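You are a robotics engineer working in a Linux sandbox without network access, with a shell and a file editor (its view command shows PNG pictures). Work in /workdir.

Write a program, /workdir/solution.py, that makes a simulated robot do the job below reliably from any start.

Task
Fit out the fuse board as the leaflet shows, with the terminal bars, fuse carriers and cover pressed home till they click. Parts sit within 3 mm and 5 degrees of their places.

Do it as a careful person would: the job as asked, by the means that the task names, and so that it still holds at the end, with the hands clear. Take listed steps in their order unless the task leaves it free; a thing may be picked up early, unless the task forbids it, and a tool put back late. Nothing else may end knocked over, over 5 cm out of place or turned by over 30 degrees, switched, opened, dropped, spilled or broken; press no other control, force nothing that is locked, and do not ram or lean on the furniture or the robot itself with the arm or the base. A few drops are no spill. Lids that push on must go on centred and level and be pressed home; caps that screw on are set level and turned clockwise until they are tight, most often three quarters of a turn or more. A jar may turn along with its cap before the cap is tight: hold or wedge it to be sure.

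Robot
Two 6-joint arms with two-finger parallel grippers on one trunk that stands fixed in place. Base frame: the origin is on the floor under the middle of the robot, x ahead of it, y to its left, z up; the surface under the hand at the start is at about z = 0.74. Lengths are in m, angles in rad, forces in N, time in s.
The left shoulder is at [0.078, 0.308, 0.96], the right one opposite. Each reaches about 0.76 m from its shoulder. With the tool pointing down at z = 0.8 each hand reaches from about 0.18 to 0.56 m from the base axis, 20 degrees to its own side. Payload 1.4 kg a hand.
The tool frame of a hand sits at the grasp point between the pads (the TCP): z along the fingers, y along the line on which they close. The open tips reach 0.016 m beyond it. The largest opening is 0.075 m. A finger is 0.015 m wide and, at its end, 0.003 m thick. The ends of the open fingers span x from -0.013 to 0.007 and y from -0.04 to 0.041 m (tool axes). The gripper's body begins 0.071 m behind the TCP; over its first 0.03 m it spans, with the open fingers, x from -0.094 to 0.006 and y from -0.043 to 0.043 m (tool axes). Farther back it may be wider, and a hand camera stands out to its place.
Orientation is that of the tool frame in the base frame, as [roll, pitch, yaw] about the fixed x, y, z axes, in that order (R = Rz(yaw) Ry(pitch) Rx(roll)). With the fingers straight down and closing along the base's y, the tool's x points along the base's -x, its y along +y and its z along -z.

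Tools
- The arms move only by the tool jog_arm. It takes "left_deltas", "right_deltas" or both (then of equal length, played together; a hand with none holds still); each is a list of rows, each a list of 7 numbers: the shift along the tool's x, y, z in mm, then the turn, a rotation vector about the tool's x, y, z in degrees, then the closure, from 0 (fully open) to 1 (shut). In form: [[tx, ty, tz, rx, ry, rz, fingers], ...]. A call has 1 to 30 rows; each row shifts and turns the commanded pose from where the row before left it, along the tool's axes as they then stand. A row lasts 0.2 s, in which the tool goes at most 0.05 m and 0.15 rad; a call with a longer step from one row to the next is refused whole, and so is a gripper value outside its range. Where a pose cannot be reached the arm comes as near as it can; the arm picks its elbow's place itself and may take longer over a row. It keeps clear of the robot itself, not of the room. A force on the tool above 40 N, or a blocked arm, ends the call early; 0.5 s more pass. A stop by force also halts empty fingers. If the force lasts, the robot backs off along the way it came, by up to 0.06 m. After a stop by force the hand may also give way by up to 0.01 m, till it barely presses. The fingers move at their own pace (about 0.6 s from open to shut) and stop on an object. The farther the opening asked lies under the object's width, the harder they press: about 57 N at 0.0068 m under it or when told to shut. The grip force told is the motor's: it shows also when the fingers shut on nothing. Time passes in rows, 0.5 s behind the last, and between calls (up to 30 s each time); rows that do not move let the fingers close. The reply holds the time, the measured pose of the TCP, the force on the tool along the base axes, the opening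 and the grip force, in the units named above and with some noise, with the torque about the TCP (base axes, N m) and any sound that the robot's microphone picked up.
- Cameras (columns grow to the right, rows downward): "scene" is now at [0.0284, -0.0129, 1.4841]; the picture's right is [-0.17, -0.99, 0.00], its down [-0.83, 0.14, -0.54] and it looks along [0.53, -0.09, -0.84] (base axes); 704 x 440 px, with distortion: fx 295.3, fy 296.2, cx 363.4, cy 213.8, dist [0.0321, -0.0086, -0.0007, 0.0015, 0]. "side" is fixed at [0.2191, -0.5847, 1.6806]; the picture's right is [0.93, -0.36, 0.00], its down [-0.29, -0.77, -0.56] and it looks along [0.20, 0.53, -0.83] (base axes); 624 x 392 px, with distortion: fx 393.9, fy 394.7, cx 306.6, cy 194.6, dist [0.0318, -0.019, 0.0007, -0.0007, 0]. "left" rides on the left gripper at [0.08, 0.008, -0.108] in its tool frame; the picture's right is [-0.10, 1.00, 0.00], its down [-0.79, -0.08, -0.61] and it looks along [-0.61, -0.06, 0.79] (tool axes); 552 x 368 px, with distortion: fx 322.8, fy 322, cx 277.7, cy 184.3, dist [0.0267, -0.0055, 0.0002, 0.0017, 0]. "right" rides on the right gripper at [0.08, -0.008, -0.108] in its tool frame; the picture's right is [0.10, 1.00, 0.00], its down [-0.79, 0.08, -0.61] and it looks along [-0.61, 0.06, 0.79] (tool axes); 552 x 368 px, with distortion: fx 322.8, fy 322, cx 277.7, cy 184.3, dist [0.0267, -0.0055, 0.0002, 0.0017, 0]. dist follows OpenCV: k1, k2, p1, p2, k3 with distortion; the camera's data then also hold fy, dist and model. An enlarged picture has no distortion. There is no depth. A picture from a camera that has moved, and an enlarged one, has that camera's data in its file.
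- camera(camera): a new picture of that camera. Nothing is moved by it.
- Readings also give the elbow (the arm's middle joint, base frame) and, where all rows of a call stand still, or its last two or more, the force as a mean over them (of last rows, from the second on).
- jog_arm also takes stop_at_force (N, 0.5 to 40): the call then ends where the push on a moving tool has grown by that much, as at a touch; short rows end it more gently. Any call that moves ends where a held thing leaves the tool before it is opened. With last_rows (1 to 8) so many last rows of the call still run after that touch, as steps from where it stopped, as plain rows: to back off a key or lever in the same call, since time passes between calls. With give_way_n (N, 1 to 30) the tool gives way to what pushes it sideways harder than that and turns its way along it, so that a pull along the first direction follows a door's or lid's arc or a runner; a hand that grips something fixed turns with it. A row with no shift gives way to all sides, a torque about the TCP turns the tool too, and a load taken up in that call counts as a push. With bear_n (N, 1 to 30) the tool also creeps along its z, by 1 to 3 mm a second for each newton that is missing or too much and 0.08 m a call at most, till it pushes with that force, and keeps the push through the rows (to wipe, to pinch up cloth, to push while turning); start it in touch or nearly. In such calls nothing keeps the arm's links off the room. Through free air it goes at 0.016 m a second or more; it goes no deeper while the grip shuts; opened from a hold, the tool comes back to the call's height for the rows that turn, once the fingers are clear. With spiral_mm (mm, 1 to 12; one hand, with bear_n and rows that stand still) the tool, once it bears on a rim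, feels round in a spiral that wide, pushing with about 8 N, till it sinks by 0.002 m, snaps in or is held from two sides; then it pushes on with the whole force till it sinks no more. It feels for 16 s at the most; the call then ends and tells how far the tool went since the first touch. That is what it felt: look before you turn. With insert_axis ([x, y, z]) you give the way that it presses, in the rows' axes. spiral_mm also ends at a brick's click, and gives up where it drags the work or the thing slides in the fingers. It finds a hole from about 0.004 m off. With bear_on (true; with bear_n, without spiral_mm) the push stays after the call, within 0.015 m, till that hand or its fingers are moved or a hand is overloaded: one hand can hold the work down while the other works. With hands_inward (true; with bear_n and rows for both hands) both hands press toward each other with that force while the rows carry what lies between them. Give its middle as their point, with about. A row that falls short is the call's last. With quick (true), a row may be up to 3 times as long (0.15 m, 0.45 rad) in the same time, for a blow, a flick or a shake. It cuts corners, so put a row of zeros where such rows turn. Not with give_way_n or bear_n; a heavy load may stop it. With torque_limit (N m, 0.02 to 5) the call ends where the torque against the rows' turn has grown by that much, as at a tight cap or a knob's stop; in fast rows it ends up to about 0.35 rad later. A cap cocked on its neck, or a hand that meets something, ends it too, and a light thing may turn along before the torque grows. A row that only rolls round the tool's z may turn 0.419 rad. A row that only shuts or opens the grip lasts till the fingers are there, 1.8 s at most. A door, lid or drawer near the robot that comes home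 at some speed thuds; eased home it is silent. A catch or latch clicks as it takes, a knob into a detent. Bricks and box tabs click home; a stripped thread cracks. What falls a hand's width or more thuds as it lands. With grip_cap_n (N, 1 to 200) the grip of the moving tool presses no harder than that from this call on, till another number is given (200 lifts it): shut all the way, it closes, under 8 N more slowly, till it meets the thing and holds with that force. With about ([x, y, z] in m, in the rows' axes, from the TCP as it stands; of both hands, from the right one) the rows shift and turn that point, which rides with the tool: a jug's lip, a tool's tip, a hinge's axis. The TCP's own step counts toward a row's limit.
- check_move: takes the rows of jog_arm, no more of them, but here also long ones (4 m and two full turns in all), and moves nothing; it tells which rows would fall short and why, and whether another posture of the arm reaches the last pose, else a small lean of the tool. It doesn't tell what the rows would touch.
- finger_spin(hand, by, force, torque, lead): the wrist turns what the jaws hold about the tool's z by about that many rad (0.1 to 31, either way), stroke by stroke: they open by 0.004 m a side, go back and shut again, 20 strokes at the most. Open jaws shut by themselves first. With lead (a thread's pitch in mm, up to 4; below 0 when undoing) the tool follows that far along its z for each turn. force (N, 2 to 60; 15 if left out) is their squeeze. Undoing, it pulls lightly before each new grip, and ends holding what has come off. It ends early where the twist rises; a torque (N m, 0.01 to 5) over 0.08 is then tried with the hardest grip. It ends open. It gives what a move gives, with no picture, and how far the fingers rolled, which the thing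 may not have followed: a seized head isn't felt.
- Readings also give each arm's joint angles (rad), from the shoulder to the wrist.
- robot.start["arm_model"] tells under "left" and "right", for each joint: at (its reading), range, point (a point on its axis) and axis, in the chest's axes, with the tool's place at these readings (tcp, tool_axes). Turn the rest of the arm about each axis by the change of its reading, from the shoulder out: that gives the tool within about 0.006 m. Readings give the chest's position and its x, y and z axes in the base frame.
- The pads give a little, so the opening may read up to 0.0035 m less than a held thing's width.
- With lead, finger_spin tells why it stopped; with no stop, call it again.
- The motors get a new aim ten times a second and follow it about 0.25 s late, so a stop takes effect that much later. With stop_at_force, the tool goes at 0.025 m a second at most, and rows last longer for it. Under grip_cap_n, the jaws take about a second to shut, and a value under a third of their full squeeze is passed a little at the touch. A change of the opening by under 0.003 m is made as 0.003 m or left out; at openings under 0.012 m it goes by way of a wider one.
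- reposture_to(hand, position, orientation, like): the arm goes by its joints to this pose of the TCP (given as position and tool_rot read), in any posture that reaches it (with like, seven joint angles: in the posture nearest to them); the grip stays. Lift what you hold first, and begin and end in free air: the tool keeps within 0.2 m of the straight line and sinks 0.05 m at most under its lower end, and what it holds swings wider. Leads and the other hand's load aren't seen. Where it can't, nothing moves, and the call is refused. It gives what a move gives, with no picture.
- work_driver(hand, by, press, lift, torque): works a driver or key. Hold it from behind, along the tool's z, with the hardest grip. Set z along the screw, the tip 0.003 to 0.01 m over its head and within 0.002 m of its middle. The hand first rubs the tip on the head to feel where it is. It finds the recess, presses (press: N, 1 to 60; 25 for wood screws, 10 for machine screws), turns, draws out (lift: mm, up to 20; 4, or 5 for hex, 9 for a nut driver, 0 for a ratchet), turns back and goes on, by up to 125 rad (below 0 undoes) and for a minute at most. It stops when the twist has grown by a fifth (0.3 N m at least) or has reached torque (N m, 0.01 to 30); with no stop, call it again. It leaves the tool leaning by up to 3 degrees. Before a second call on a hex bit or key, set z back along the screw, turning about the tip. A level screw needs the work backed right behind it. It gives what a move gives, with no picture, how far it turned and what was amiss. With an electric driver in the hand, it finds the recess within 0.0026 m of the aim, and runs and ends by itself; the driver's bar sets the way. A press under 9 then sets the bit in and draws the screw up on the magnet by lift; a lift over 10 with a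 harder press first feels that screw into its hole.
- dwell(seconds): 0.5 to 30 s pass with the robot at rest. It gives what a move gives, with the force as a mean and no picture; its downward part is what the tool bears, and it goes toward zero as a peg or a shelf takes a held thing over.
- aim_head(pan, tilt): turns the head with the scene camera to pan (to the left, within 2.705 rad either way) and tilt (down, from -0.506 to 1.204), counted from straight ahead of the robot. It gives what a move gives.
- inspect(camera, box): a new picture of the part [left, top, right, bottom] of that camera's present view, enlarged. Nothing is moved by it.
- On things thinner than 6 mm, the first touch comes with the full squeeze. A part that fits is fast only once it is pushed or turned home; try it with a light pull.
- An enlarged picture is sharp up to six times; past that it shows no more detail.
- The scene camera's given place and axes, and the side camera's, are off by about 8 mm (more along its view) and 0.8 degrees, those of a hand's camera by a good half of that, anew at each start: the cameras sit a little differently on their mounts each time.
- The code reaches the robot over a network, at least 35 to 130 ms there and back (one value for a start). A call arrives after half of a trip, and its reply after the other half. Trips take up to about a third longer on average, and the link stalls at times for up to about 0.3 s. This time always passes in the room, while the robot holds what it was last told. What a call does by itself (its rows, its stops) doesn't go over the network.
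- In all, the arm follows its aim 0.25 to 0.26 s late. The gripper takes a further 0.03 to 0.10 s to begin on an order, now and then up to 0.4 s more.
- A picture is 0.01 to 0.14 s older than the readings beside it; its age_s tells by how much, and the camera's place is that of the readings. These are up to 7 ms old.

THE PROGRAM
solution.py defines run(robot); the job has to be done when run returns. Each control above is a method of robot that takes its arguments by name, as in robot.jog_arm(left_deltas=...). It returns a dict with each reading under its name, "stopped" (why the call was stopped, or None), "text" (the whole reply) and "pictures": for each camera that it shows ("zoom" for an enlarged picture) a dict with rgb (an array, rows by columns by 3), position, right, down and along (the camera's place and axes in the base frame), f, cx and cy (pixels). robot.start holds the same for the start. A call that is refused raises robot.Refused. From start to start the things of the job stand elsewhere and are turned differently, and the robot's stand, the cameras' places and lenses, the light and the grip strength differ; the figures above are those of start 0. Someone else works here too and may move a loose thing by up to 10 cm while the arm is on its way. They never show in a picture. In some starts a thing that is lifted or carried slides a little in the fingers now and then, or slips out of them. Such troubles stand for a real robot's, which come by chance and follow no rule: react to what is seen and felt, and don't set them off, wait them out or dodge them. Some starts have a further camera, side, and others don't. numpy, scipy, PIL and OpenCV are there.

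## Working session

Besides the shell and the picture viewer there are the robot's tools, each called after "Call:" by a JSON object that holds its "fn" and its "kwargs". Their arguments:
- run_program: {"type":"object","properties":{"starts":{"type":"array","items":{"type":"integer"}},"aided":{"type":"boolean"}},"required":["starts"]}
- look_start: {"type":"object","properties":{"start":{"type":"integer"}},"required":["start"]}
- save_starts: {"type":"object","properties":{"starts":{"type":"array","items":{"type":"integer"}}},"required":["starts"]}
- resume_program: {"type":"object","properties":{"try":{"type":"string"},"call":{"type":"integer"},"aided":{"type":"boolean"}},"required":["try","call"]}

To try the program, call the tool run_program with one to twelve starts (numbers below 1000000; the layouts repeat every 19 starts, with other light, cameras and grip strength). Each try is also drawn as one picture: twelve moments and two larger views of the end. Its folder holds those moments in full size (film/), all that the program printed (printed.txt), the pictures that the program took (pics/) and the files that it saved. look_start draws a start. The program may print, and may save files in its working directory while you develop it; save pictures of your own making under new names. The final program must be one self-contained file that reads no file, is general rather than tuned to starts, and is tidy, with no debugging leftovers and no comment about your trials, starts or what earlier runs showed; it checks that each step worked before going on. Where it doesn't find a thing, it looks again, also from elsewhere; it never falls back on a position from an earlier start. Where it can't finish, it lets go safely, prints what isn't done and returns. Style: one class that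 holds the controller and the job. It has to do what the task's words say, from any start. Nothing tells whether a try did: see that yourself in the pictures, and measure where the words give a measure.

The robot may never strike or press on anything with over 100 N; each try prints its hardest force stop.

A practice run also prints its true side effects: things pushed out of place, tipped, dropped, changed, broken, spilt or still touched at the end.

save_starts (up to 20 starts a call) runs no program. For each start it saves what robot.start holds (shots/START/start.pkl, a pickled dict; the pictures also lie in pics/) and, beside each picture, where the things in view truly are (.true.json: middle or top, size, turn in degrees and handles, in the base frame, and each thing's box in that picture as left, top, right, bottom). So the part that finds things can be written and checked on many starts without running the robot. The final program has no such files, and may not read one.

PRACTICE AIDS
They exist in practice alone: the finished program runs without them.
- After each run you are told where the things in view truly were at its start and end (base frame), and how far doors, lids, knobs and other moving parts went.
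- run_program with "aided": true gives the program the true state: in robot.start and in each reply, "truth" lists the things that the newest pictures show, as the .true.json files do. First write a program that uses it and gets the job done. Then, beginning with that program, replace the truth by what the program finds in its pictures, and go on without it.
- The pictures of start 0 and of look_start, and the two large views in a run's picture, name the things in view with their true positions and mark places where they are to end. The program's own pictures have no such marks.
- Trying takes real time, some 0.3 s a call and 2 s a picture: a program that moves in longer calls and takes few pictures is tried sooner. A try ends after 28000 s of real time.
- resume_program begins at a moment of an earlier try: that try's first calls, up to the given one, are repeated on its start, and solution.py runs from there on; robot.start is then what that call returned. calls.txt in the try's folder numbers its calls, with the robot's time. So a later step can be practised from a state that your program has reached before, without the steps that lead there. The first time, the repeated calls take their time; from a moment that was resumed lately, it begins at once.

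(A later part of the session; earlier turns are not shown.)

```bash
cd /workdir; cat src/c_vision.py src/d_find.py
```

```text
# ---------------------------------------------------------------- pictures and model fitting

EDGES = np.array([(a, b, c, i, j) for a, b, c in ((0, 1, 2), (1, 2, 0), (2, 0, 1))
                  for i in (0, 1) for j in (0, 1)])
GAMMA = 2.2    # edges are placed in linear light, where blur does not shift them


def make_view(picture):
    """An enlarged picture with its camera's told pose and a mask of the pixels that may be used."""
    rgb = picture["rgb"].astype(np.float32)
    axes = Rotation.from_matrix(np.stack([picture[key] for key in ("right", "down", "along")], 1))
    return Record(rgb=cv2.GaussianBlur(rgb, (0, 0), 0.7), light=cv2.GaussianBlur((rgb / 255) ** GAMMA, (0, 0), 0.7),
                  size=np.array(rgb.shape[1::-1]),
                  f=picture["f"], centre=np.array([picture["cx"], picture["cy"]]),
                  told=frame(np.array(picture["position"]) * 1000, axes.as_matrix()),
                  free=np.ones(rgb.shape[:2], np.uint8))


def copied(view):
    return Record(**{**vars(view), "free": view.free.copy()})


def project(view, points):
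    return view.f * points[..., :2] / np.maximum(points[..., 2:], 1.0) + view.centre


def rays(view, pixels):
    flat = (np.asarray(pixels, float) - view.centre) / view.f
    return np.concatenate([flat, np.ones_like(flat[..., :1])], -1)


def on_plane(view, camera, pixels, height):
    """Where the pixels' rays meet the level plane at this height."""
    along = rays(view, pixels) @ camera[:3, :3].T
    return camera[:3, 3] + along * (height - camera[2, 3]) / np.minimum(along[..., 2:], -1e-3)


def sample(image, pixels):
    pixels = pixels.astype(np.float32)
    return cv2.remap(image, pixels[..., 0], pixels[..., 1], cv2.INTER_LINEAR, borderMode=cv2.BORDER_REPLICATE)


def grid(centre, size):
    """Points a quarter of a millimetre apart on a rectangle or a line, in rows along y."""
    steps = (np.linspace(-side / 2, side / 2, int(4 * side) + 1) for side in size)
    return np.stack(np.meshgrid(*steps), -1).reshape(int(4 * size[1]) + 1, -1, 3) + centre


def colours_at(view, pose, points):
    return sample(view.rgb, project(view, apply(pose, points))) + 1


def tinted(colours):
    """Colours with their brightness played down, since shade changes it more than the hue."""
    colours = np.asarray(colours, np.float32)
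    return colours - 0.6 * colours.mean(-1, keepdims=True)


def usable(view, pixels):
    whole = np.round(pixels).astype(np.int32)
    inside = np.clip(whole, 2, np.int32(view.size - 3))
    return (whole == inside).all(-1) & (view.free[inside[..., 1], inside[..., 0]] > 0)


def hide(view, points, margin):
    """Bars the outline of these points (camera frame), grown by some pixels, from use."""
    hull = cv2.convexHull(np.round(project(view, points)).astype(np.int32))
    cv2.fillConvexPoly(view.free, hull, 0)
    cv2.polylines(view.free, [hull], True, 0, 2 * int(margin) + 1)


def hide_hand(view, tool, opening):
    margin = 1.5 + view.f / 110
    for piece, side in product(FINGER, (-1, 1)):
        hide(view, apply(tool, (piece + (0, opening / 2, 0)) * (1, side, 1)), margin)
    hide(view, apply(tool, list(product([9], (-90, 90), (-63, -120)))), margin)


def cast(scene, directions):
    """What each ray meets among (model, pose) pairs: depth, colour, face axis, model and box number."""
    count = len(directions)
    hit = Record(depth=np.full(count, np.inf), colour=np.tile(np.array(RGB["table"], float), (count, 1)),
                 face=np.full(count, 2), model=np.full(count, -1), box=np.full(count, -1))
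    for number, (model, pose) in enumerate(scene):
        along = directions @ pose[:3, :3]
        along = np.where(np.abs(along) < 1e-9, 1e-9, along)[:, None]
        low, high = ((model.span[:, :, end] - inverse(pose)[:3, 3]) / along for end in (0, 1))
        near = np.minimum(low, high)
        depth = near.max(2)
        depth = np.where((depth <= np.maximum(low, high).min(2)) & (depth > 0), depth, np.inf)
        ray = np.flatnonzero(depth.min(1) < hit.depth)
        box = depth[ray].argmin(1)
        hit.depth[ray], hit.colour[ray] = depth[ray, box], model.colour[box]
        hit.face[ray], hit.model[ray], hit.box[ray] = near[ray, box].argmax(1), number, box
    hit.shaded = hit.colour * np.where(hit.face == 2, 1.0, 0.8)[:, None]
    return hit


def edge_axes(view, pose, points, directions):
    """The pixels of points on a model's edges, with the edges' tangents and normals there."""
    pixels = project(view, apply(pose, points))
    tangent = project(view, apply(pose, points + 0.1 * directions)) - pixels
    tangent /= np.linalg.norm(tangent, axis=1)[:, None] + 1e-12
    return pixels, tangent, tangent[:, ::-1] * (-1, 1)


def outline(view, model, pose, others, creases):
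    """Points on the model's edges that should show, with the change of colour expected across them."""
    eye = inverse(pose)[:3, 3]
    marks = [np.empty((0, 3))]
    for box, (edge, (a, b, c, i, j)) in product(np.flatnonzero(model.weight > 0), enumerate(EDGES)):
        span, radius = model.span[box], model.radius[box]
        facing = int((eye[b] - span[b, i]) * (2 * i - 1) > 0) + int((eye[c] - span[c, j]) * (2 * j - 1) > 0)
        if facing == 0 or (facing == 2 and (radius > 0.6 or not creases)):
            continue
        line = np.empty((40, 3))
        line[:, a], line[:, b], line[:, c] = np.linspace(*span[a] + (radius, -radius), 40), span[b, i], span[c, j]
        seen = apply(pose, line)
        pixels = project(view, seen)
        near = (seen[:, 2] > 10) & (np.abs(pixels - view.size / 2) < 0.6 * view.size).all(1)
        run = np.r_[0, np.cumsum(np.linalg.norm(np.diff(pixels, axis=0), axis=1) * (near[1:] & near[:-1]))]
        at = np.interp(np.arange(2.5, run[-1] - 2, 4.0), run, line[:, a])
        marks.append(np.c_[np.full(len(at), box), np.full(len(at), edge), at])
    box, edge, at = np.concatenate(marks).T
    box, n = box.astype(int), np.arange(len(at))
    a, b, c, i, j = EDGES[edge.astype(int)].T
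    points, along, inward = np.zeros((3, len(at), 3))
    points[n, a], points[n, b], points[n, c] = at, model.span[box, b, i], model.span[box, c, j]
    along[n, a], inward[n, b], inward[n, c] = 1, 1 - 2 * i, 1 - 2 * j
    pixels, _, normal = edge_axes(view, pose, points, along)
    far_left, left, right, far_right = (cast([(model, pose), *others], rays(view, pixels + side * normal))
                                        for side in (-2.0, -0.3, 0.3, 2.0))
    crease = (far_left.colour == far_right.colour).all(1)
    keep = (usable(view, pixels)
            & (((left.model == 0) & (left.box == box)) | ((right.model == 0) & (right.box == box)))
            & (np.minimum(left.depth, right.depth) > apply(pose, points)[:, 2] * (1 - 4 / view.f) - 0.3)
            & (left.colour == far_left.colour).all(1) & (right.colour == far_right.colour).all(1)
            & (~crease | ((far_left.face != far_right.face) & creases)))
    outward = np.cross(along, points - eye)
    outward *= (-np.sign((outward * inward).sum(1)) / np.linalg.norm(outward, axis=1))[:, None]
    points += model.radius[box][:, None] * (inward + outward)
    grooves = model.grooves[usable(view, project(view, apply(pose, model.grooves))) & (eye[2] > model.grooves[:, 2])]
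    ones = np.ones(len(grooves))
    return Record(points=np.r_[points[keep], grooves], along=np.r_[along[keep], np.outer(ones, (1, 0, 0))],
                  change=np.r_[(far_right.shaded - far_left.shaded)[keep], 0 * grooves],
                  crease=np.r_[crease[keep], ones == 0], weight=np.r_[model.weight[box][keep], ones],
                  groove=np.r_[np.zeros(keep.sum(), bool), ones == 1])


def find_edges(view, pose, marks, reach):
    """The picture's edge nearest to each mark, within some pixels: its place, normal and strength."""
    pixels, tangent, normal = edge_axes(view, pose, marks.points, marks.along)
    offsets = np.arange(-reach - 2, reach + 2.1, 0.5)
    across = pixels[:, None] + offsets[None, :, None] * normal[:, None]
    profile = sum(sample(view.light, across + k * tangent[:, None]) for k in (-1.2, 0, 1.2)) / 3
    profile *= 255 / GAMMA * (profile.mean(1, keepdims=True) + 0.003) ** (1 / GAMMA - 1)
    change, offsets = profile[:, 4:] - profile[:, :-4], offsets[2:-2]
    hollow = (profile[:, 4:] + profile[:, :-4] - 2 * profile[:, 2:-2]).sum(2)
    expected = marks.change / (np.linalg.norm(marks.change, axis=1)[:, None] + 1e-6)
    size = np.where(marks.groove[:, None], hollow, np.linalg.norm(change, axis=2))
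    response = np.where((marks.crease | marks.groove)[:, None], size, (change * expected[:, None]).sum(2))
    response *= usable(view, across[:, 2:-2])
    before, here, after = response[:, :-2], response[:, 1:-1], response[:, 2:]
    peak = (here >= before) & (here > after) & (before != 0) & (after != 0)
    score = (peak * np.maximum(here, 0) ** 1.5 / (np.abs(size[:, 1:-1]) + 1e-6)
             * np.exp(-0.5 * (offsets[1:-1] / (0.8 * reach + 1)) ** 2))
    best = np.arange(len(score)), score.argmax(1)
    bend = np.minimum(before[best] - 2 * here[best] + after[best], -1e-6)
    offset = offsets[1:-1][best[1]] + 0.5 * np.clip(0.5 * (before[best] - after[best]) / bend, -1, 1)
    return pixels + offset[:, None] * normal, normal, np.clip((here[best] - 5) / 25, 0, 1) * (score[best] > 0)


def fit_edges(view, model, pose, prior, cov, others=(), reaches=(6, 4, 3, 2)):
    """Refines a pose (camera frame); gives it with its covariance and the share of edges that agree."""
    information = np.linalg.inv(cov)
    for reach in reaches:
        marks = outline(view, model, pose, others, reach <= 3)
        if (~marks.crease).sum() < 8:
            return Record(pose=pose, cov=cov, quality=0.0)
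        found, normal, strength = find_edges(view, pose, marks, reach)
        for round_ in range(5):
            seen = apply(pose, marks.points)
            miss = ((found - project(view, seen)) * normal).sum(1)
            slope = np.c_[normal, -(normal * seen[:, :2]).sum(1) / seen[:, 2]] * view.f / seen[:, 2:] @ pose[:3, :3]
            slope = np.c_[slope, np.cross(marks.points, slope)]
            scale = max(0.5, reach * (0.6 - 0.09 * round_))
            weight = strength * marks.weight / (2 * scale * (1 + (miss / scale) ** 2)) ** 2
            total = (slope.T * weight) @ slope + information
            pose = pose @ step(np.linalg.solve(total, slope.T @ (weight * miss) - information @ between(prior, pose)))
    agree = (np.abs(miss) < 1.2) & (strength > 0.1)
    return Record(pose=pose, cov=np.linalg.inv(total), quality=agree[~marks.crease].mean())


def colour_marks(view, model, pose, others, rng):
    """Points on and beside the model, most of them near its edges, with their expected colours."""
    ends = corners(model)[np.tile(model.weight > 0, 8)]
    seen = apply(pose, ends)
    pixels, pad = project(view, seen), 12 * view.f / max(np.median(seen[:, 2]), 60)
    low, high = np.maximum(pixels.min(0) - pad, -0.15 * view.size), np.minimum(pixels.max(0) + pad, 1.15 * view.size)
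    if (high - low < 8).any():
        return None
    cell = np.sqrt(np.prod(high - low) / 9000)
    grid = np.stack(np.meshgrid(*(np.arange(a, b, cell) for a, b in zip(low, high))), -1)
    directions = rays(view, grid.reshape(-1, 2))
    hit = cast([(model, pose), *others], directions)
    points = np.where((hit.model >= 0)[:, None], apply(inverse(pose), directions * np.minimum(hit.depth, 1e4)[:, None]),
                      on_plane(view, inverse(pose), grid.reshape(-1, 2), ends[:, 2].min()))
    beside = np.linalg.norm((points - np.clip(points, ends.min(0), ends.max(0)))[:, :2], axis=1) < 12
    image = hit.shaded.reshape(*grid.shape[:2], 3)
    contrast = np.linalg.norm(image - cv2.GaussianBlur(image, (0, 0), 3), axis=2).ravel()
    chance = (np.minimum(contrast, 30) + 4) * beside
    if np.count_nonzero(chance) < 30:
        return None
    chosen = rng.choice(len(points), min(500, np.count_nonzero(chance)), replace=False, p=chance / chance.sum())
    return points[chosen], hit.shaded[chosen]


def search_pose(view, model, prior, cov, others=(), tries=1200):
    """Cross-entropy search around a prior pose, scored by how expected and seen colours correlate."""
    rng = np.random.default_rng(0)
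    mean, scatter = np.zeros(6), cov
    for round_ in range(5):
        if round_ in (0, 2):
            marks = colour_marks(view, model, prior @ step(mean), others, rng)
            if marks is None:
                return prior, 0.0
        twists = rng.multivariate_normal(mean, scatter, tries * (1 if round_ else 2), method="eigh")
        twists[0] = mean
        axes = prior[:3, :3] @ Rotation.from_rotvec(twists[:, 3:]).as_matrix()
        points = np.float32(marks[0]) @ np.float32(axes.transpose(0, 2, 1))
        pixels = np.float32(project(view, points + np.float32(apply(prior, twists[:, :3]))[:, None]))
        blurred = cv2.GaussianBlur(tinted(view.rgb), (0, 0), np.clip(0.12 * np.median(pixels.std(0)), 1, 6))
        used = usable(view, pixels)[..., None].astype(np.float32)
        count = used.sum(1, keepdims=True) + 1e-3
        seen, wanted = sample(blurred, pixels), tinted(marks[1])[None]
        seen, wanted = (used * (colours - (used * colours).sum(1, keepdims=True) / count) for colours in (seen, wanted))
        match = (seen * wanted).sum((1, 2)) / np.sqrt((seen ** 2).sum((1, 2)) * (wanted ** 2).sum((1, 2)) + 1e-3)
        match *= np.minimum(1, count.ravel() / (0.7 * np.median(count) + 10))
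        score = match - 0.004 * ((twists @ np.linalg.inv(cov)) * twists).sum(1)
        best = np.argsort(-score)[:30]
        mean = np.average(twists[best], 0, np.exp((score[best] - score[best[0]]) / 0.03))
        scatter = 1.3 * np.cov(twists[best].T) + 0.002 * cov
    return prior @ step(mean), match[best[0]]


def locate(view, model, prior, cov, others=(), tries=1200):
    """A model's pose in the camera's frame: a coarse search by colour, then a fit to the edges."""
    pose, match = search_pose(view, model, prior, cov, others, tries)
    fit = fit_edges(view, model, pose, prior, 2 * cov, others)
    fit.match = match
    return fit


def locate_part(view, model, prior, cov, others, tries):
    """Like locate; but a row of screws also fits when it is whole screws off, so those places are compared."""
    shifts = both_ways((SCREWS_Y.step, 2 * SCREWS_Y.step)) if len(model.grooves) else [0]
    return max((locate(view, model, prior @ frame((0, shift, 0)), cov, others, tries) for shift in shifts),
               key=lambda fit: fit.match + fit.quality)


def find_apex(view, pixel):
    """The topmost point of the dark fingertip that is expected near this pixel, or None."""
    zoom = 4 * view.f / 323
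    reach = int(9 * zoom)
    patch = cv2.getRectSubPix(view.rgb, (2 * reach + 1,) * 2, tuple(map(float, pixel)))
    grey = cv2.resize(patch, None, fx=4, fy=4, interpolation=cv2.INTER_CUBIC).max(2)
    dark, light = np.percentile(grey, 1.5), np.median(grey[:len(grey) // 2])
    _, labels, stats, _ = cv2.connectedComponentsWithStats((grey < (dark + light) / 2).astype(np.uint8))
    rising = [n for n, (_, top, _, height, _) in enumerate(stats)
              if n and top > 0 and top + height == len(grey) and height > 4 * zoom]
    if light < dark + 45 or not rising:
        return None
    finger = max(rising, key=lambda n: stats[n, 4])
    top = stats[finger, 1]
    columns = np.nonzero(labels[top:top + int(3 * zoom)] == finger)[1]
    if np.ptp(columns) > 14 * zoom:
        return None
    return pixel - reach + np.array([columns.mean() + 0.5, top]) / 4 - 0.5


# ---------------------------------------------------------------- finding things on the table

MAP_X, MAP_Y, CELL = (240, 860), (-570, 570), 2.0


def table_map(views, camera):
    """The table as seen from straight above, pieced together from overlapping pictures of one camera."""
    x, y = np.meshgrid(np.arange(*MAP_X, CELL), np.arange(*MAP_Y, CELL))
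    points = np.dstack([x, y, np.full(x.shape, TABLE_Z + 8)])
    pixels = [project(view, apply(inverse(camera), points)) for view in views]
    source = np.argmin([np.abs(p / view.size - 0.5).max(2) for p, view in zip(pixels, views)], 0)
    layers, masks = zip(*((sample(view.rgb, p) + 1, usable(view, p)) for p, view in zip(pixels, views)))
    for n in range(1, len(views)):
        layers[n][:] *= np.median((layers[n - 1] / layers[n])[masks[n - 1] & masks[n]], 0)
    image, shown = np.choose(source[..., None], layers), np.choose(source, masks)
    grey = shown & (np.ptp(image, axis=2) < 0.4 * image.max(2)) & (image.max(2) > 60)
    balance = np.float32(RGB["table"] / np.median(image[grey if grey.any() else shown], 0))
    image = np.where(shown[..., None], image * balance, np.float32(RGB["table"]))
    hue, saturation, value = cv2.split(cv2.cvtColor(image, cv2.COLOR_RGB2HSV))
    grounds = dict(table=(saturation < 0.17) & (value > 80) & (value < 215),
                   wood=(np.abs(hue - 35) < 10) & (saturation > 0.25) & (saturation < 0.75))
    return Record(rgb=image, image=tinted(image), grounds=grounds, points=points, source=source,
                  shown=shown, views=views, camera=camera, balance=balance / balance.mean())


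def stencils(size):
    """For each heading of a rectangle: the filters that average over it and over a band round it."""
    reach = int((np.hypot(*size) / 2 + 20) / CELL)
    x, y = np.meshgrid(*[np.arange(-reach, reach + 1) * CELL] * 2)
    for yaw in range(0, 180, 12):
        c, s = np.cos(np.radians(yaw)), np.sin(np.radians(yaw))
        outside = np.maximum(np.abs(c * x + s * y) - size[0] / 2, np.abs(c * y - s * x) - size[1] / 2)
        yield yaw, *(mask.astype(np.float32) / mask.sum() for mask in (outside < 0, np.abs(outside - 10) < 3))


def contrasts(chart, size, ground):
    """For each heading of a rectangle: how its colour differs from this ground around it, all over the map."""
    power, result = (chart.image ** 2).sum(2), {}
    for yaw, body, band in stencils(size):
        inner, outer = cv2.filter2D(chart.image, -1, body), cv2.filter2D(chart.image, -1, band)
        scatter = cv2.filter2D(power, -1, (body + band) / 2) - (((inner + outer) / 2) ** 2).sum(2)
        share = np.minimum(cv2.filter2D(chart.grounds[ground].astype(np.float32), -1, band) / 0.3, 1)
        result[yaw] = (inner - outer) * (share / (2 * np.sqrt(np.maximum(scatter, 0) + 9)))[..., None]
    return result


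def spots(chart, contrast, colour, ground):
    """The places that look most like a rectangle of this colour on that ground: point, heading and view."""
    direction = tinted(RGB[colour]) - tinted(RGB[ground])
    scores = np.array([layer @ direction for layer in contrast.values()]) / np.linalg.norm(direction)
    best = scores.max(0)
    for _ in range(20):
        cell = np.unravel_index(best.argmax(), best.shape)
        if best[cell] < 0.3:
            return
        yield chart.points[cell], list(contrast)[scores[:, cell[0], cell[1]].argmax()], chart.views[chart.source[cell]]
        best[np.linalg.norm(chart.points - chart.points[cell], axis=2) < 28] = 0


def make_thing(kind, colour, pose, ground="table"):
    """A loose part. One that has been handled may have fallen over; one that a picture has shown has a score."""
    return Record(kind=kind, colour=colour, pose=pose, ground=ground, model=part_model(kind, colour, ground == "wood"),
                  flat=True, handled=False, score=None, doubt=spread((3, 3, 1), (0.3, 0.3, 5)))


def same_place(thing, other):
    shift = np.linalg.norm((thing.pose - other.pose)[:3, 3])
    return thing.colour == other.colour and shift < 10 and abs(thing.pose[:3, 0] @ other.pose[:3, 0]) > 0.98


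def discount(thing, mirages):
    """Lowers a thing's score for each time that its place has proved to be of no use."""
    thing.score -= 0.25 * sum(np.linalg.norm((thing.pose - pose)[:2, 3]) < 25 for pose in mirages)
    return thing


def pierced(view, pose):
    """Whether both of a shield's holes show as dark spots in its top (camera frame)."""
    faces = [colours_at(view, pose, grid((0, y, top_of("shield")), (14, 11, 0))).sum(2) for y in BLADES_Y]
    PIERCED.append(max(face.min() / np.median(face) for face in faces)) #DEV
    return all(face.min() < 0.85 * np.median(face) for face in faces)
PIERCED = [] #DEV


def upright_part(chart, kind, colour, ground, point, yaw, view):
    """The part that stands upright at a spot on the map, with a score of zero if it is not made out there."""
    eye, height = chart.camera[:3, 3], TABLE_Z + RACK_TOP * (ground == "wood")
    x, y, _ = eye + (point - eye) * (height + middle_of(kind)[2, 3] - eye[2]) / (point[2] - eye[2])
    thing, fits = make_thing(kind, colour, frame((x, y, height)), ground), []
    for other in (0, -20, 20):
        fits.append(locate(view, thing.model, inverse(chart.camera) @ thing.pose @ spin(z=yaw + other),
                           spread((4, 4, 0.3), (0.1, 0.1, 10)), tries=300))
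        if fits[-1].match < 0.55 or fits[-1].quality > 0.65:
            break
    fit = max(fits, key=lambda fit: fit.match + 0.5 * fit.quality)
    made_out = fit.match > 0.45 and fit.quality > 0.3 and (kind != "shield" or pierced(view, fit.pose))
    thing.pose, thing.score = levelled(chart.camera @ fit.pose, height), made_out * (fit.match + 0.5 * fit.quality)
    return thing


def find_parts(chart, wanted, mirages):
    """The upright parts on the map, as many of each (kind, colour) as the list names at most."""
    eye, found = chart.camera[:3, 3], []
    for kind, shape in KINDS.items():
        ground, colours = "wood" if kind == "carrier" else "table", [colour for name, colour in wanted if name == kind]
        contrast = contrasts(chart, np.maximum(shape.size[:2], 14), ground) if colours else None
        for colour in sorted(set(colours)):
            scores, count = [], colours.count(colour)
            for spot in spots(chart, contrast, colour, ground):
                found.append(discount(upright_part(chart, kind, colour, ground, *spot), mirages))
                scores.append(found[-1].score)
                if len(scores) >= count + 3 and sorted(scores)[-count] > 0.95:
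                    break
    things, missing, scene = [], list(wanted), []
    for thing in sorted(found, key=lambda thing: -thing.score):
        top = apply(thing.pose, [(0, 0, top_of(thing.kind) - 3)]) - eye
        if thing.score > 0.7 and (thing.kind, thing.colour) in missing and cast(scene, top).depth[0] > 1.01:
            things.append(thing)
            missing.remove((thing.kind, thing.colour))
            scene.append((thing.model, frame(-eye) @ thing.pose))
    return things


def find_board(view):
    """The board's rough pose from a picture of the whole table: the dark patch of its size."""
    chart, model = table_map([view], view.told), solid(board_blocks())
    dark = np.float32(chart.image.mean(2) < 0.65 * tinted(RGB["table"]).mean())
    scores = {yaw: cv2.filter2D(dark, -1, body - 1.5 * band, borderType=cv2.BORDER_CONSTANT)
              for yaw, body, band in stencils((330, 160))}
    yaw = max(scores, key=lambda yaw: scores[yaw].max())
    x, y, _ = chart.points.reshape(-1, 3)[scores[yaw].argmax()]
    guesses = (inverse(view.told) @ frame((x - 12, y, TABLE_Z)) @ spin(z=yaw + flip) for flip in (0, 180))
    pose, match = max((search_pose(view, model, guess, spread((12, 12, 8), (1, 1, 5))) for guess in guesses),
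                      key=lambda fit: fit[1])
    note('rough board', match, scores[yaw].max()) #DEV
    return view.told @ pose if match > 0.5 else None


def find_leaflet(view, camera, board):
    """The leaflet that leans behind the board, as a model with its pose, or None."""
    model, slope = solid(leaflet_blocks()), spin(x=LEAFLET_SLOPE)
    doubt = carried(spread((45, 30, 1), (0.5, 0.2, 6)), inverse(slope))
    fits = [search_pose(view, model, inverse(camera) @ board @ frame((x, y, 0)) @ slope, doubt, tries=500)
            for x, y in product((-70, 0, 70), (180, 250))]
    pose, match = search_pose(view, model, max(fits, key=lambda fit: fit[1])[0], doubt / 16)
    note('leaflet', match, (camera @ pose)[:3, 3], heading(camera @ pose)) #DEV
    return (model, camera @ pose) if match > 0.45 else None
```

```bash
cd /workdir; cat src/d_gone.py src/e_arm.py
```

```text
# ---------------------------------------------------------------- parts that have fallen

ASKEW_DOUBT = spread(4, 4)    # of the pose of a part that does not lie flat


def hue_gaps(colours, colour):
    """The angles by which colours, in whatever shade, differ from this one and from the nearest ground's."""
    lengths = np.linalg.norm(colours, axis=-1) + 1
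    own, *grounds = (np.arccos(np.minimum(colours @ (other / np.linalg.norm(other)) / lengths, 1))
                     for other in np.float32([colour, RGB["table"], RGB["wood"]]))
    return own, np.minimum(*grounds)


def patches(chart, colour):
    """Points a little over the table in line with the largest patches of a colour on the map."""
    own, ground = hue_gaps(chart.rgb, RGB[colour])
    masks, found = [own < np.minimum(ground, 0.35), ~(chart.grounds["table"] & chart.shown)], []
    if colour == "white":
        around = cv2.morphologyEx(chart.rgb.min(2), cv2.MORPH_OPEN, np.ones((21, 21)))
        masks = [(own < 0.15) & (chart.rgb.min(2) > 1.1 * np.maximum(around, min(RGB["table"])))]
    for mask in masks:
        for operation in cv2.MORPH_CLOSE, cv2.MORPH_OPEN:
            mask = cv2.morphologyEx(np.uint8(mask), operation, np.ones((3, 3)))
        count, labels = cv2.connectedComponents(mask)
        found += [cells for cells in (labels == n for n in range(1, count))
                  if 120 < cells.sum() * CELL ** 2 < 4000 and np.median(own[cells]) < 0.35]
    points, eye = [], chart.camera[:3, 3]
    for point in (chart.points[cells].mean(0) for cells in sorted(found, key=np.sum, reverse=True)):
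        if all(np.linalg.norm(point - other) > 25 for other in points):
            points.append(point)
    return [point + (eye - point) * 12 / (eye - point)[2] for point in points[:6]]


def wire_scores(view, image, half, axes, middles, gap):
    """How well the edges of a box show, for many poses (camera frame); the image's last layer marks its hue."""
    a, b, c, i, j = EDGES.T
    unit, depths = np.eye(3), middles[:, 2:]
    centres = ((2 * i - 1) * half[b])[:, None] * unit[b] + ((2 * j - 1) * half[c])[:, None] * unit[c]
    ends = (centres + end * (half[a] - 1.5)[:, None] * unit[a] for end in (-1, 1))
    first, last = (np.float32(project(view, end @ axes.transpose(0, 2, 1) + middles[:, None])) for end in ends)
    eye = -np.einsum("nij,ni->nj", axes, middles)
    widths = np.array([(eye[:, n] * (2 * side - 1) - half[n]) * 2 * half[across] / depths
                       for n, side, across in ((b, i, c), (c, j, b))])
    length = np.linalg.norm(last - first, axis=2) + 1e-3
    normal = (last - first)[..., ::-1] * np.float32((-1, 1)) / length[..., None]
    outward = np.sign((normal * (first - project(view, middles)[:, None])).sum(2))
    normal *= np.float32(outward * gap * view.f / depths)[..., None]
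    line = first[:, :, None] + (last - first)[:, :, None] * np.linspace(0.05, 0.95, 6, dtype=np.float32)[:, None]
    inner, outer = (sample(image, (line + side * normal[:, :, None]).reshape(-1, 72, 2)).reshape(-1, 12, 6, 4)
                    for side in (-1, 1))
    change = np.abs(inner - outer)[..., :3].sum(3) / (inner + outer + 20)[..., :3].sum(3)
    change *= inner[..., 3] / (change + 0.04)
    rim = (change * (1 - 0.5 * outer[..., 3])).mean(2) - 0.15
    crease = ((change * outer[..., 3]).mean(2) - 0.15) * np.clip(widths.min(0) / 8 - 0.125, 0, 0.5)
    return (length * depths / view.f * np.choose((widths > 0).sum(0), (0, rim, crease))).sum(1) / (4 * half.sum())


def find_box(view, camera, kind, point):
    """Particle search for a part's body near a point: a score, whether it lies flat, and the pose of its middle."""
    rng, eye, shape = np.random.default_rng(0), inverse(camera), KINDS[kind]
    colour = np.median(sample(view.rgb, project(view, apply(eye, point + rng.normal(0, 3, (1, 200, 3)))))[0], 0)
    own, ground = hue_gaps(view.rgb, colour)
    alike = np.clip(1 + (ground - 0.5 * own) / 0.07, 0, 1) * np.clip((0.55 - own) / 0.15, 0, 1)
    image, half = np.float32(np.dstack([view.rgb, alike * view.free])), np.array(shape.size) / 2 - 0.3 * shape.radius
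    flat, middles = np.arange(1600) < 400, np.tile(point, (1600, 1))
    lying = Rotation.from_rotvec(np.outer(rng.uniform(0, 7, 400), (0, 0, 1))).as_matrix()
    axes = np.r_[lying @ rng.choice(QUARTER_TURNS, 400)[:, :3, :3], Rotation.random(1200, 0).as_matrix()]
    for gap in np.geomspace(4, 1, 22):
        tries = 6000 // len(flat)
        axes, middles, flat = (np.repeat(column, tries, 0) for column in (axes, middles, flat))
        twists = gap * rng.normal(0, 1, (len(flat), 6)) * rng.uniform(0.1, 0.9, (len(flat), 1))
        twists[::tries], twists[flat, 3:5] = 0, 0
        axes, middles = Rotation.from_rotvec(0.05 * twists[:, 3:]).as_matrix() @ axes, middles + twists[:, :3]
        score = (wire_scores(view, image, half, eye[:3, :3] @ axes, apply(eye, middles), gap)
                 - ((middles - point)[:, 2] / 150) ** 2 + 0.07 * flat)
        best = score.reshape(-1, tries).argmax(1) + np.arange(0, len(flat), tries)
        best = best[np.argsort(-score[best])]
        best = np.concatenate([group[:int(0.83 * len(group)) + 1] for group in (best[flat[best]], best[~flat[best]])])
        axes, middles, flat, score = axes[best], middles[best], flat[best], score[best]
    return score.max(), flat[score.argmax()], frame(middles[score.argmax()], axes[score.argmax()])


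def markings(view, kind, colour, pose):
    """How much speaks for this pose (camera frame) of a part, among those that fill the same box.

    A bar has screws on top and holes in its sides, a shield has funnels round the holes in its top,
    and a carrier has print on top and blades below.
    """
    def seen(points):
        return colours_at(view, pose, points)

    def odd(colours, plain):
        return np.linalg.norm(colours - plain, axis=-1) / np.linalg.norm(plain, axis=-1)

    eye, top, score = inverse(pose @ middle_of(kind))[:3, 3], top_of(kind), 0.0
    eye /= np.linalg.norm(eye)
    if kind == "bar":
        for y in SCREWS_Y[1:]:
            (screw, beside), (hole, solid_side) = ([seen(grid((x, y + shift, z), size)).mean((0, 1)) for shift in (0, -5.5)]
                                                   for x, z, size in ((0, top + 0.5, (3, 3, 0)), (5 * np.sign(eye[0]), 6.5, (0, 2, 3))))
            score += max(eye[2], 0) * (np.clip(5 * (screw - beside)[2] / beside[0], 0, 1) - 0.4) / 3
            score += abs(eye[0]) * (np.clip(2.5 * (1 - hole.sum() / solid_side.sum()), 0, 1) - 0.4) / 3
        return score
    for y in BLADES_Y:
        face = seen(grid((0, y, top * (eye[2] > 0)), (14, 11, 0)))
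        plain = np.median(face, (0, 1))
        if kind == "shield":
            change = odd(face, plain)
            hole = cv2.dilate((change > change.max() / 2).astype(np.uint8), np.ones((9, 9)))
            score += eye[2] * (np.clip(20 * ((change > 0.07) & (hole == 0)).mean(), 0, 1) - 0.4)
            continue
        inked = ((face - plain) / ((0 if colour in ("white", "yellow") else 256) - plain)).min(2)
        inked *= face[..., 2] > 0.8 * face[..., 0] * min(1, plain[2] / plain[0])
        score += 4 * max(eye[2], 0) * (np.clip(inked / 0.15, 0, 1).mean() - 0.09)
        blade, aside = grid((0, y, -10), (0, 0, 14)), np.cross(eye, (0, 0, 1)) / np.hypot(*eye[:2])
        aside *= np.abs(aside) @ (3, 1, 0) + 1.5
        apart = np.minimum(*(odd(seen(blade), seen(blade + side * aside)) for side in (-1, 1)))[0]
        shown = cast([(body_model(kind, colour), pose)], apply(pose, blade[0])).depth > 1
        score += (shown * (np.minimum(apart / 0.25, 1) - 0.35)).mean()
    return score


def examine(view, chart, kind, colour, point, around):
    """The part that may lie near this point of a map in any way at all, with a score."""
    camera, view.rgb = chart.camera, view.rgb * chart.balance
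    (score, flat, box), size, poses = find_box(view, camera, kind, point), np.array(KINDS[kind].size), []
    for angle in (0, 180, 90, 270) if abs(size[0] - size[2]) < 5 else (0, 180):
        pose = box @ spin(y=angle) @ inverse(middle_of(kind))
        lie, prior = lie_of(pose), inverse(camera) @ pose
        fit = fit_edges(view, turned_model(body_model(kind, colour), lie), prior @ lie, prior @ lie,
                        spread(2, (1.5, 1.5, 3) if flat else 3), reaches=(4, 3, 2))
        poses.append((markings(view, kind, colour, fit.pose @ inverse(lie)), camera @ fit.pose @ inverse(lie)))
    note('examined', kind, colour, point, score, flat, *(f'| {s:.2f} t{np.degrees(np.arccos(p[2, 2])):.0f}' for s, p in poses)) #DEV
    marked, pose = max(poses, key=lambda pair: pair[0])
    pose, body = levelled(pose) if flat else pose, surface_points(body_model(kind, colour))
    towards = camera[:3, 3] - pose[:3, 3]
    lowest = apply(pose, corners(part_model(kind, colour)))[:, 2].min()
    for height in np.arange(0, 70, 1.5):
        rested = frame(towards / towards[2] * (TABLE_Z + height - lowest)) @ pose
        if clearance(apply(rested, body), around) > -2.5:
            break
    thing = make_thing(kind, colour, raised(rested, 1.5 * (height > 0)))
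    thing.score, thing.flat, thing.handled = score + 0.3 * marked - 0.1 * (height > 0), flat, True
    thing.doubt = spread((4, 4, 2 + 2 * (height > 0)), (0.3, 0.3, 5)) if flat else ASKEW_DOUBT
    return thing

# ---------------------------------------------------------------- arm kinematics

JOINTS = [0, 1, 3, 4, 5, 6]
STIFFNESS = np.array([75, 75, 75, 12, 12, 12]) * 1000.0    # N mm per rad
MOST_GIVE = np.radians(7.5)    # a joint that trails its aim by much more counts as blocked
ELBOW_STRAIGHT = np.radians(14)
LOW_LEAN = 64    # a hand that leans more has to grip higher up, or its camera meets the table
WRIST, WRIST_REACH = (-44, 0, -166), 615.0    # the wrist in the tool frame, and a bound on its reach

# An arm's errors: joint offsets, sag under gravity, the arm's base and its tool.
ERROR_MEAN = np.r_[np.zeros(6), np.radians([0, 0.7, 0, 1.8, 2, 0]), np.zeros(12)]
ERROR_SPREAD = np.r_[np.radians([1, 1.2, 1.2, 2, 2, 2]), np.radians([0.01, 0.7, 0.7, 1.2, 1.5, 0.5]),
                     14, 14, 6, np.radians([0.6, 0.6, 0.8]), 1.5, 1.5, 1.5, np.radians([0.4, 0.4, 0.4])]
ERROR_DRIFT = 0.01 * ERROR_SPREAD + np.r_[np.zeros(12), 0.4, 0.4, 0.5, np.zeros(9)]


def make_arm(name, start):
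    model = start["arm_model"][name]
    chest = frame(np.array(start["chest position"]) * 1000,
                  Rotation.from_matrix(np.array(start["chest axes"]).T).as_matrix())
    axes = np.array(model["axis"])[JOINTS] @ chest[:3, :3].T
    tool_axes = Rotation.from_matrix(np.array(model["tool_axes"]).T).as_matrix()
    low, high = np.array(model["range"])[JOINTS].T
    low[2] = ELBOW_STRAIGHT
    return Record(name=name, side=1 if name == "left" else -1, low=low, high=high,
                  at=np.array(model["at"])[JOINTS], axes=axes / np.linalg.norm(axes, axis=1)[:, None],
                  points=apply(chest, np.array(model["point"])[JOINTS] * 1000),
                  home=chest @ frame(np.array(model["tcp"]) * 1000, tool_axes),
                  error=ERROR_MEAN.copy(), cov=np.diag(ERROR_SPREAD ** 2),
                  trim=np.zeros(3), closure=0.0, held=None, goal=None, failures=[])


def forward(arm, joints):
    """The tool's pose as it would be read at these joint angles, and its Jacobian."""
    pose, points, axes = np.eye(4), np.empty((6, 3)), np.empty((6, 3))
    for n, (point, axis, angle) in enumerate(zip(arm.points, arm.axes, joints - arm.at)):
        points[n], axes[n] = apply(pose, point), pose[:3, :3] @ axis
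        turned = turn(axis * angle)
        pose = pose @ frame(point - turned @ point, turned)
    pose = pose @ arm.home
    return pose, np.r_[np.cross(axes, pose[:3, 3] - points).T, axes.T]


def solve(arm, target, joints=None):
    """Joint angles within the ranges that come nearest to a pose, and the miss in mm."""
    if joints is None:
        towards = target[:3, 3] - arm.points[0]
        joints = np.array([np.arctan2(towards[1], towards[0]) * arm.axes[0, 2], 1.0, 1.2, 0.5, 1.57, 0.0])
    scale, misses = np.array([1, 1, 1, 200, 200, 200]), [np.inf] * 2
    for _ in range(25):
        pose, jacobian = forward(arm, joints)
        miss = (between(pose, target).reshape(2, 3) @ pose[:3, :3].T).ravel() * scale
        misses.append(np.linalg.norm(miss))
        if misses[-1] < 0.01 or 0.99 < misses[-1] / misses[-3] < 1.01:
            break
        jacobian = jacobian * scale[:, None]
        change = np.linalg.solve(jacobian.T @ jacobian + 30 * np.eye(6), jacobian.T @ miss)
        joints = np.clip(joints + change * min(1, 0.4 / np.abs(change).max()), arm.low, arm.high)
    return joints, misses[-1]


def give(arm, joints, force, lever):
    """How far the joints' aims must lead for a push with this force at this offset from the tool."""
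    return forward(arm, joints)[1].T @ np.r_[force, np.cross(lever, force)] / STIFFNESS


def bent(arm, joints, error):
    """How far the joints truly are from their readings."""
    pose, jacobian = forward(arm, joints)
    weight_at = pose[:3, :3] @ (-40, 0, -110)
    lever = -(jacobian[2] + np.cross(jacobian[3:].T, weight_at)[:, 2])
    return error[:6] + error[6:12] * lever / 300


def base_shift(arm, error):
    return frame(arm.points[0]) @ step(error[12:18]) @ frame(-arm.points[0])


def true_pose(arm, joints, error=None):
    error = arm.error if error is None else error
    return base_shift(arm, error) @ forward(arm, joints + bent(arm, joints, error))[0] @ step(error[18:])


def joints_for(arm, target):
    """The joint readings that truly put the tool at this pose, and the room that they leave.

    The room is the distance in mm to the arm's full stretch, or less if a joint is near its stop.
    Near full stretch the elbow's friction reads as a large force and stops the arm.
    """
    joints, miss = solve(arm, inverse(base_shift(arm, arm.error)) @ target @ inverse(step(arm.error[18:])))
    joints = joints - bent(arm, joints - bent(arm, joints, arm.error), arm.error)
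    slack = 128 * (1 - np.cos(joints[2] - ELBOW_STRAIGHT))
    return joints, min(slack, *85 * np.minimum(joints - arm.low, arm.high - joints)) if miss < 0.1 else -miss


def drawn_back(arm, pose, room):
    """The pose, or the nearest one towards the shoulder that leaves this much room."""
    towards = (arm.points[0] - pose[:3, 3]) * (1, 1, 0)
    poses = [frame(towards * back / np.linalg.norm(towards)) @ pose for back in range(0, 80, 4)]
    return next((nearer for nearer in poses if joints_for(arm, nearer)[1] >= room), pose)


def error_slopes(arm):
    """How the tool's present pose, in its own axes, changes with each of the arm's errors."""
    pose = true_pose(arm, arm.joints)
    return np.array([between(pose, true_pose(arm, arm.joints, arm.error + nudge)) / 1e-4
                     for nudge in 1e-4 * np.eye(len(arm.error))]).T


def learn(arm, seen, cov):
    """Kalman update of the arm's errors from a sighting of its tool's pose."""
    slopes = error_slopes(arm)
    arm.cov = arm.cov + np.diag(ERROR_DRIFT ** 2)
    gain = arm.cov @ slopes.T @ np.linalg.inv(slopes @ arm.cov @ slopes.T + cov + spread(0.7, 0.15))
    arm.error = arm.error + gain @ between(true_pose(arm, arm.joints), seen)
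    arm.cov = arm.cov - gain @ slopes @ arm.cov


def tool_doubt(arm):
    """Covariance of the tool's true pose, in its own axes."""
    slopes = error_slopes(arm)
    return slopes @ arm.cov @ slopes.T + spread(1.0, 0.25)


def pointing(position, yaw=0.0, lean=0.0):
    """A tool pose with the fingers down, leant away from its camera and turned about the vertical."""
    return frame(position) @ spin(z=yaw) @ spin(y=180 - lean)


def fingertips(opening):
    return np.array(list(product((-6, 6), (-opening / 2, opening / 2), [APEX[2]])))


def depth_of_grip(model, pose, tool, width):
    """How far the fingertips lie under the top of a part."""
    return apply(pose, corners(model))[:, 2].max() - apply(tool, fingertips(width))[:, 2].min()


def grasp(kind, lean, flip=0.0, roll=0.0, skew=0.0):
    """The tool's pose in a part's frame. With roll or skew the closing fingers have to turn the part."""
    shape = KINDS[kind]
    pose = spin(z=flip + skew) @ spin(y=roll) @ pointing((0, 0, 0), 90, lean)
    tips, pinch = apply(pose, fingertips(shape.size[0])), apply(pose, (np.clip(lean / 10, -2, 2), 0, 12))
    return frame((-pinch[0], -pinch[1], shape.tip + max(0, lean - LOW_LEAN) - tips[:, 2].min())) @ pose


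@cache
def all_grips(kind):
    """Ways to take a part from all round, across each of its sides that the fingers can span."""
    model, grips = part_model(kind, "white"), []
    for axis, closing in enumerate((spin(z=90), spin(), spin(x=90))):
        width, shifts = KINDS[kind].size[axis], (0,) if axis == 1 else (0, -12, 12)
        for flip, angle, shift, depth, slack in product((0, 180), range(0, 360, 5), shifts, (2, -1), (14, 8)):
            grip = (middle_of(kind) @ frame((0, shift, 0)) @ closing @ spin(z=flip) @ spin(y=angle)
                    @ frame((0, 0, depth - APEX[2])))
            if width < 60 and clearance(hand_points(width + 8), [(model, inverse(grip))]) > 2.5:
                grips.append(Record(way=(axis, flip, angle), grip=grip, hold=grip, width=width, opening=width + slack,
                                    cost=abs(shift) + 2 * (2 - depth) + 14 - slack))
    return grips


def awkwardness(tool, opening):
    """A cost for how far a hand leans and how near it comes to the table."""
    if tool[2, 2] > -0.4:
        return np.inf
    gap = apply(tool, hand_points(opening))[:, 2].min() - TABLE_Z
    return np.inf if gap < 0.3 else 3 * max(0, 4 - gap) + 25 * (1 + tool[2, 2])


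@cache
def opening_for(kind, lean, roll, skew, slack):
    """The opening at which the fingers pass beside a part with this much to spare."""
    part = [(solid([block(0, 0, KINDS[kind].base, KINDS[kind].size, "white")]), inverse(grasp(kind, lean, 0, roll, skew)))]
    openings = np.arange(KINDS[kind].size[0] + slack, FULL_OPENING, 2)
    return next((opening for opening in openings if clearance(hand_points(opening), part) > 0.4 * slack), FULL_OPENING)


def hook(kind, lie, lean, beyond):
    """The shut hand's pose in a part's frame: leant across the part, its tips beyond the far upper edge."""
    pose, side = spin(y=-lean) @ pointing((0, 0, 0), 90), np.sign(lean)
    touch = apply(pose, (0, side * (3 + 0.18 * beyond), APEX[2] - beyond))
    edge = KINDS[kind].size @ np.abs(lie[:3, :3]) * (side, 0, 1) / 2
    return middle_of(kind) @ lie @ frame(edge - touch) @ pose


def poking(point, yaw, lean):
    """The shut hand's pose with the lowest edge of its tips on a point."""
    pose = pointing((0, 0, 0), yaw, lean)
    return frame(point - apply(pose, (np.clip(lean, -6, 6), 0, APEX[2]))) @ pose


@cache
def hand_points(opening):
    """Points on the fingers, the gripper's body and the camera, in the tool frame."""
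    points = [(x, side * (opening / 2 + y), APEX[2] - up) for up in np.r_[0:30:4, 30:80:10]
              for x in np.linspace(-6 - up - 0.6 * max(up - 28, 0), 6, 4 + int(up / 8))
              for y in (0, 3 + 0.18 * up + 0.2 * max(up - 28, 0)) for side in (-1, 1)]
    body = product(np.linspace(-94, 6, 7), np.linspace(-43, 43, 6), (-71, -101))
    camera = product((60, 80, 100), (-26, -9, 9, 26), (-128, -108, -88))
    return np.array([*points, *body, *camera])


def surface_points(model):
    return np.concatenate([list(product(*(np.linspace(*side, int(np.ptp(side) / 10) + 2) for side in span)))
                           for span in model.span])


def clearance(points, obstacles, least=30.0):
    """The least distance of points from the boxes of (model, pose) pairs, if under a bound; below zero inside one."""
    for model, pose in obstacles:
        local = apply(inverse(pose), points)
        low, high = model.span[:, :, 0], model.span[:, :, 1]
        near = local[(np.maximum(low.min(0) - local, local - high.max(0)) < max(least, 0)).all(1), None]
        outside = np.maximum(low - near, near - high)
        least = (np.linalg.norm(np.maximum(outside, 0), axis=2) + np.minimum(outside.max(2), 0)).min(initial=least)
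    return least
```

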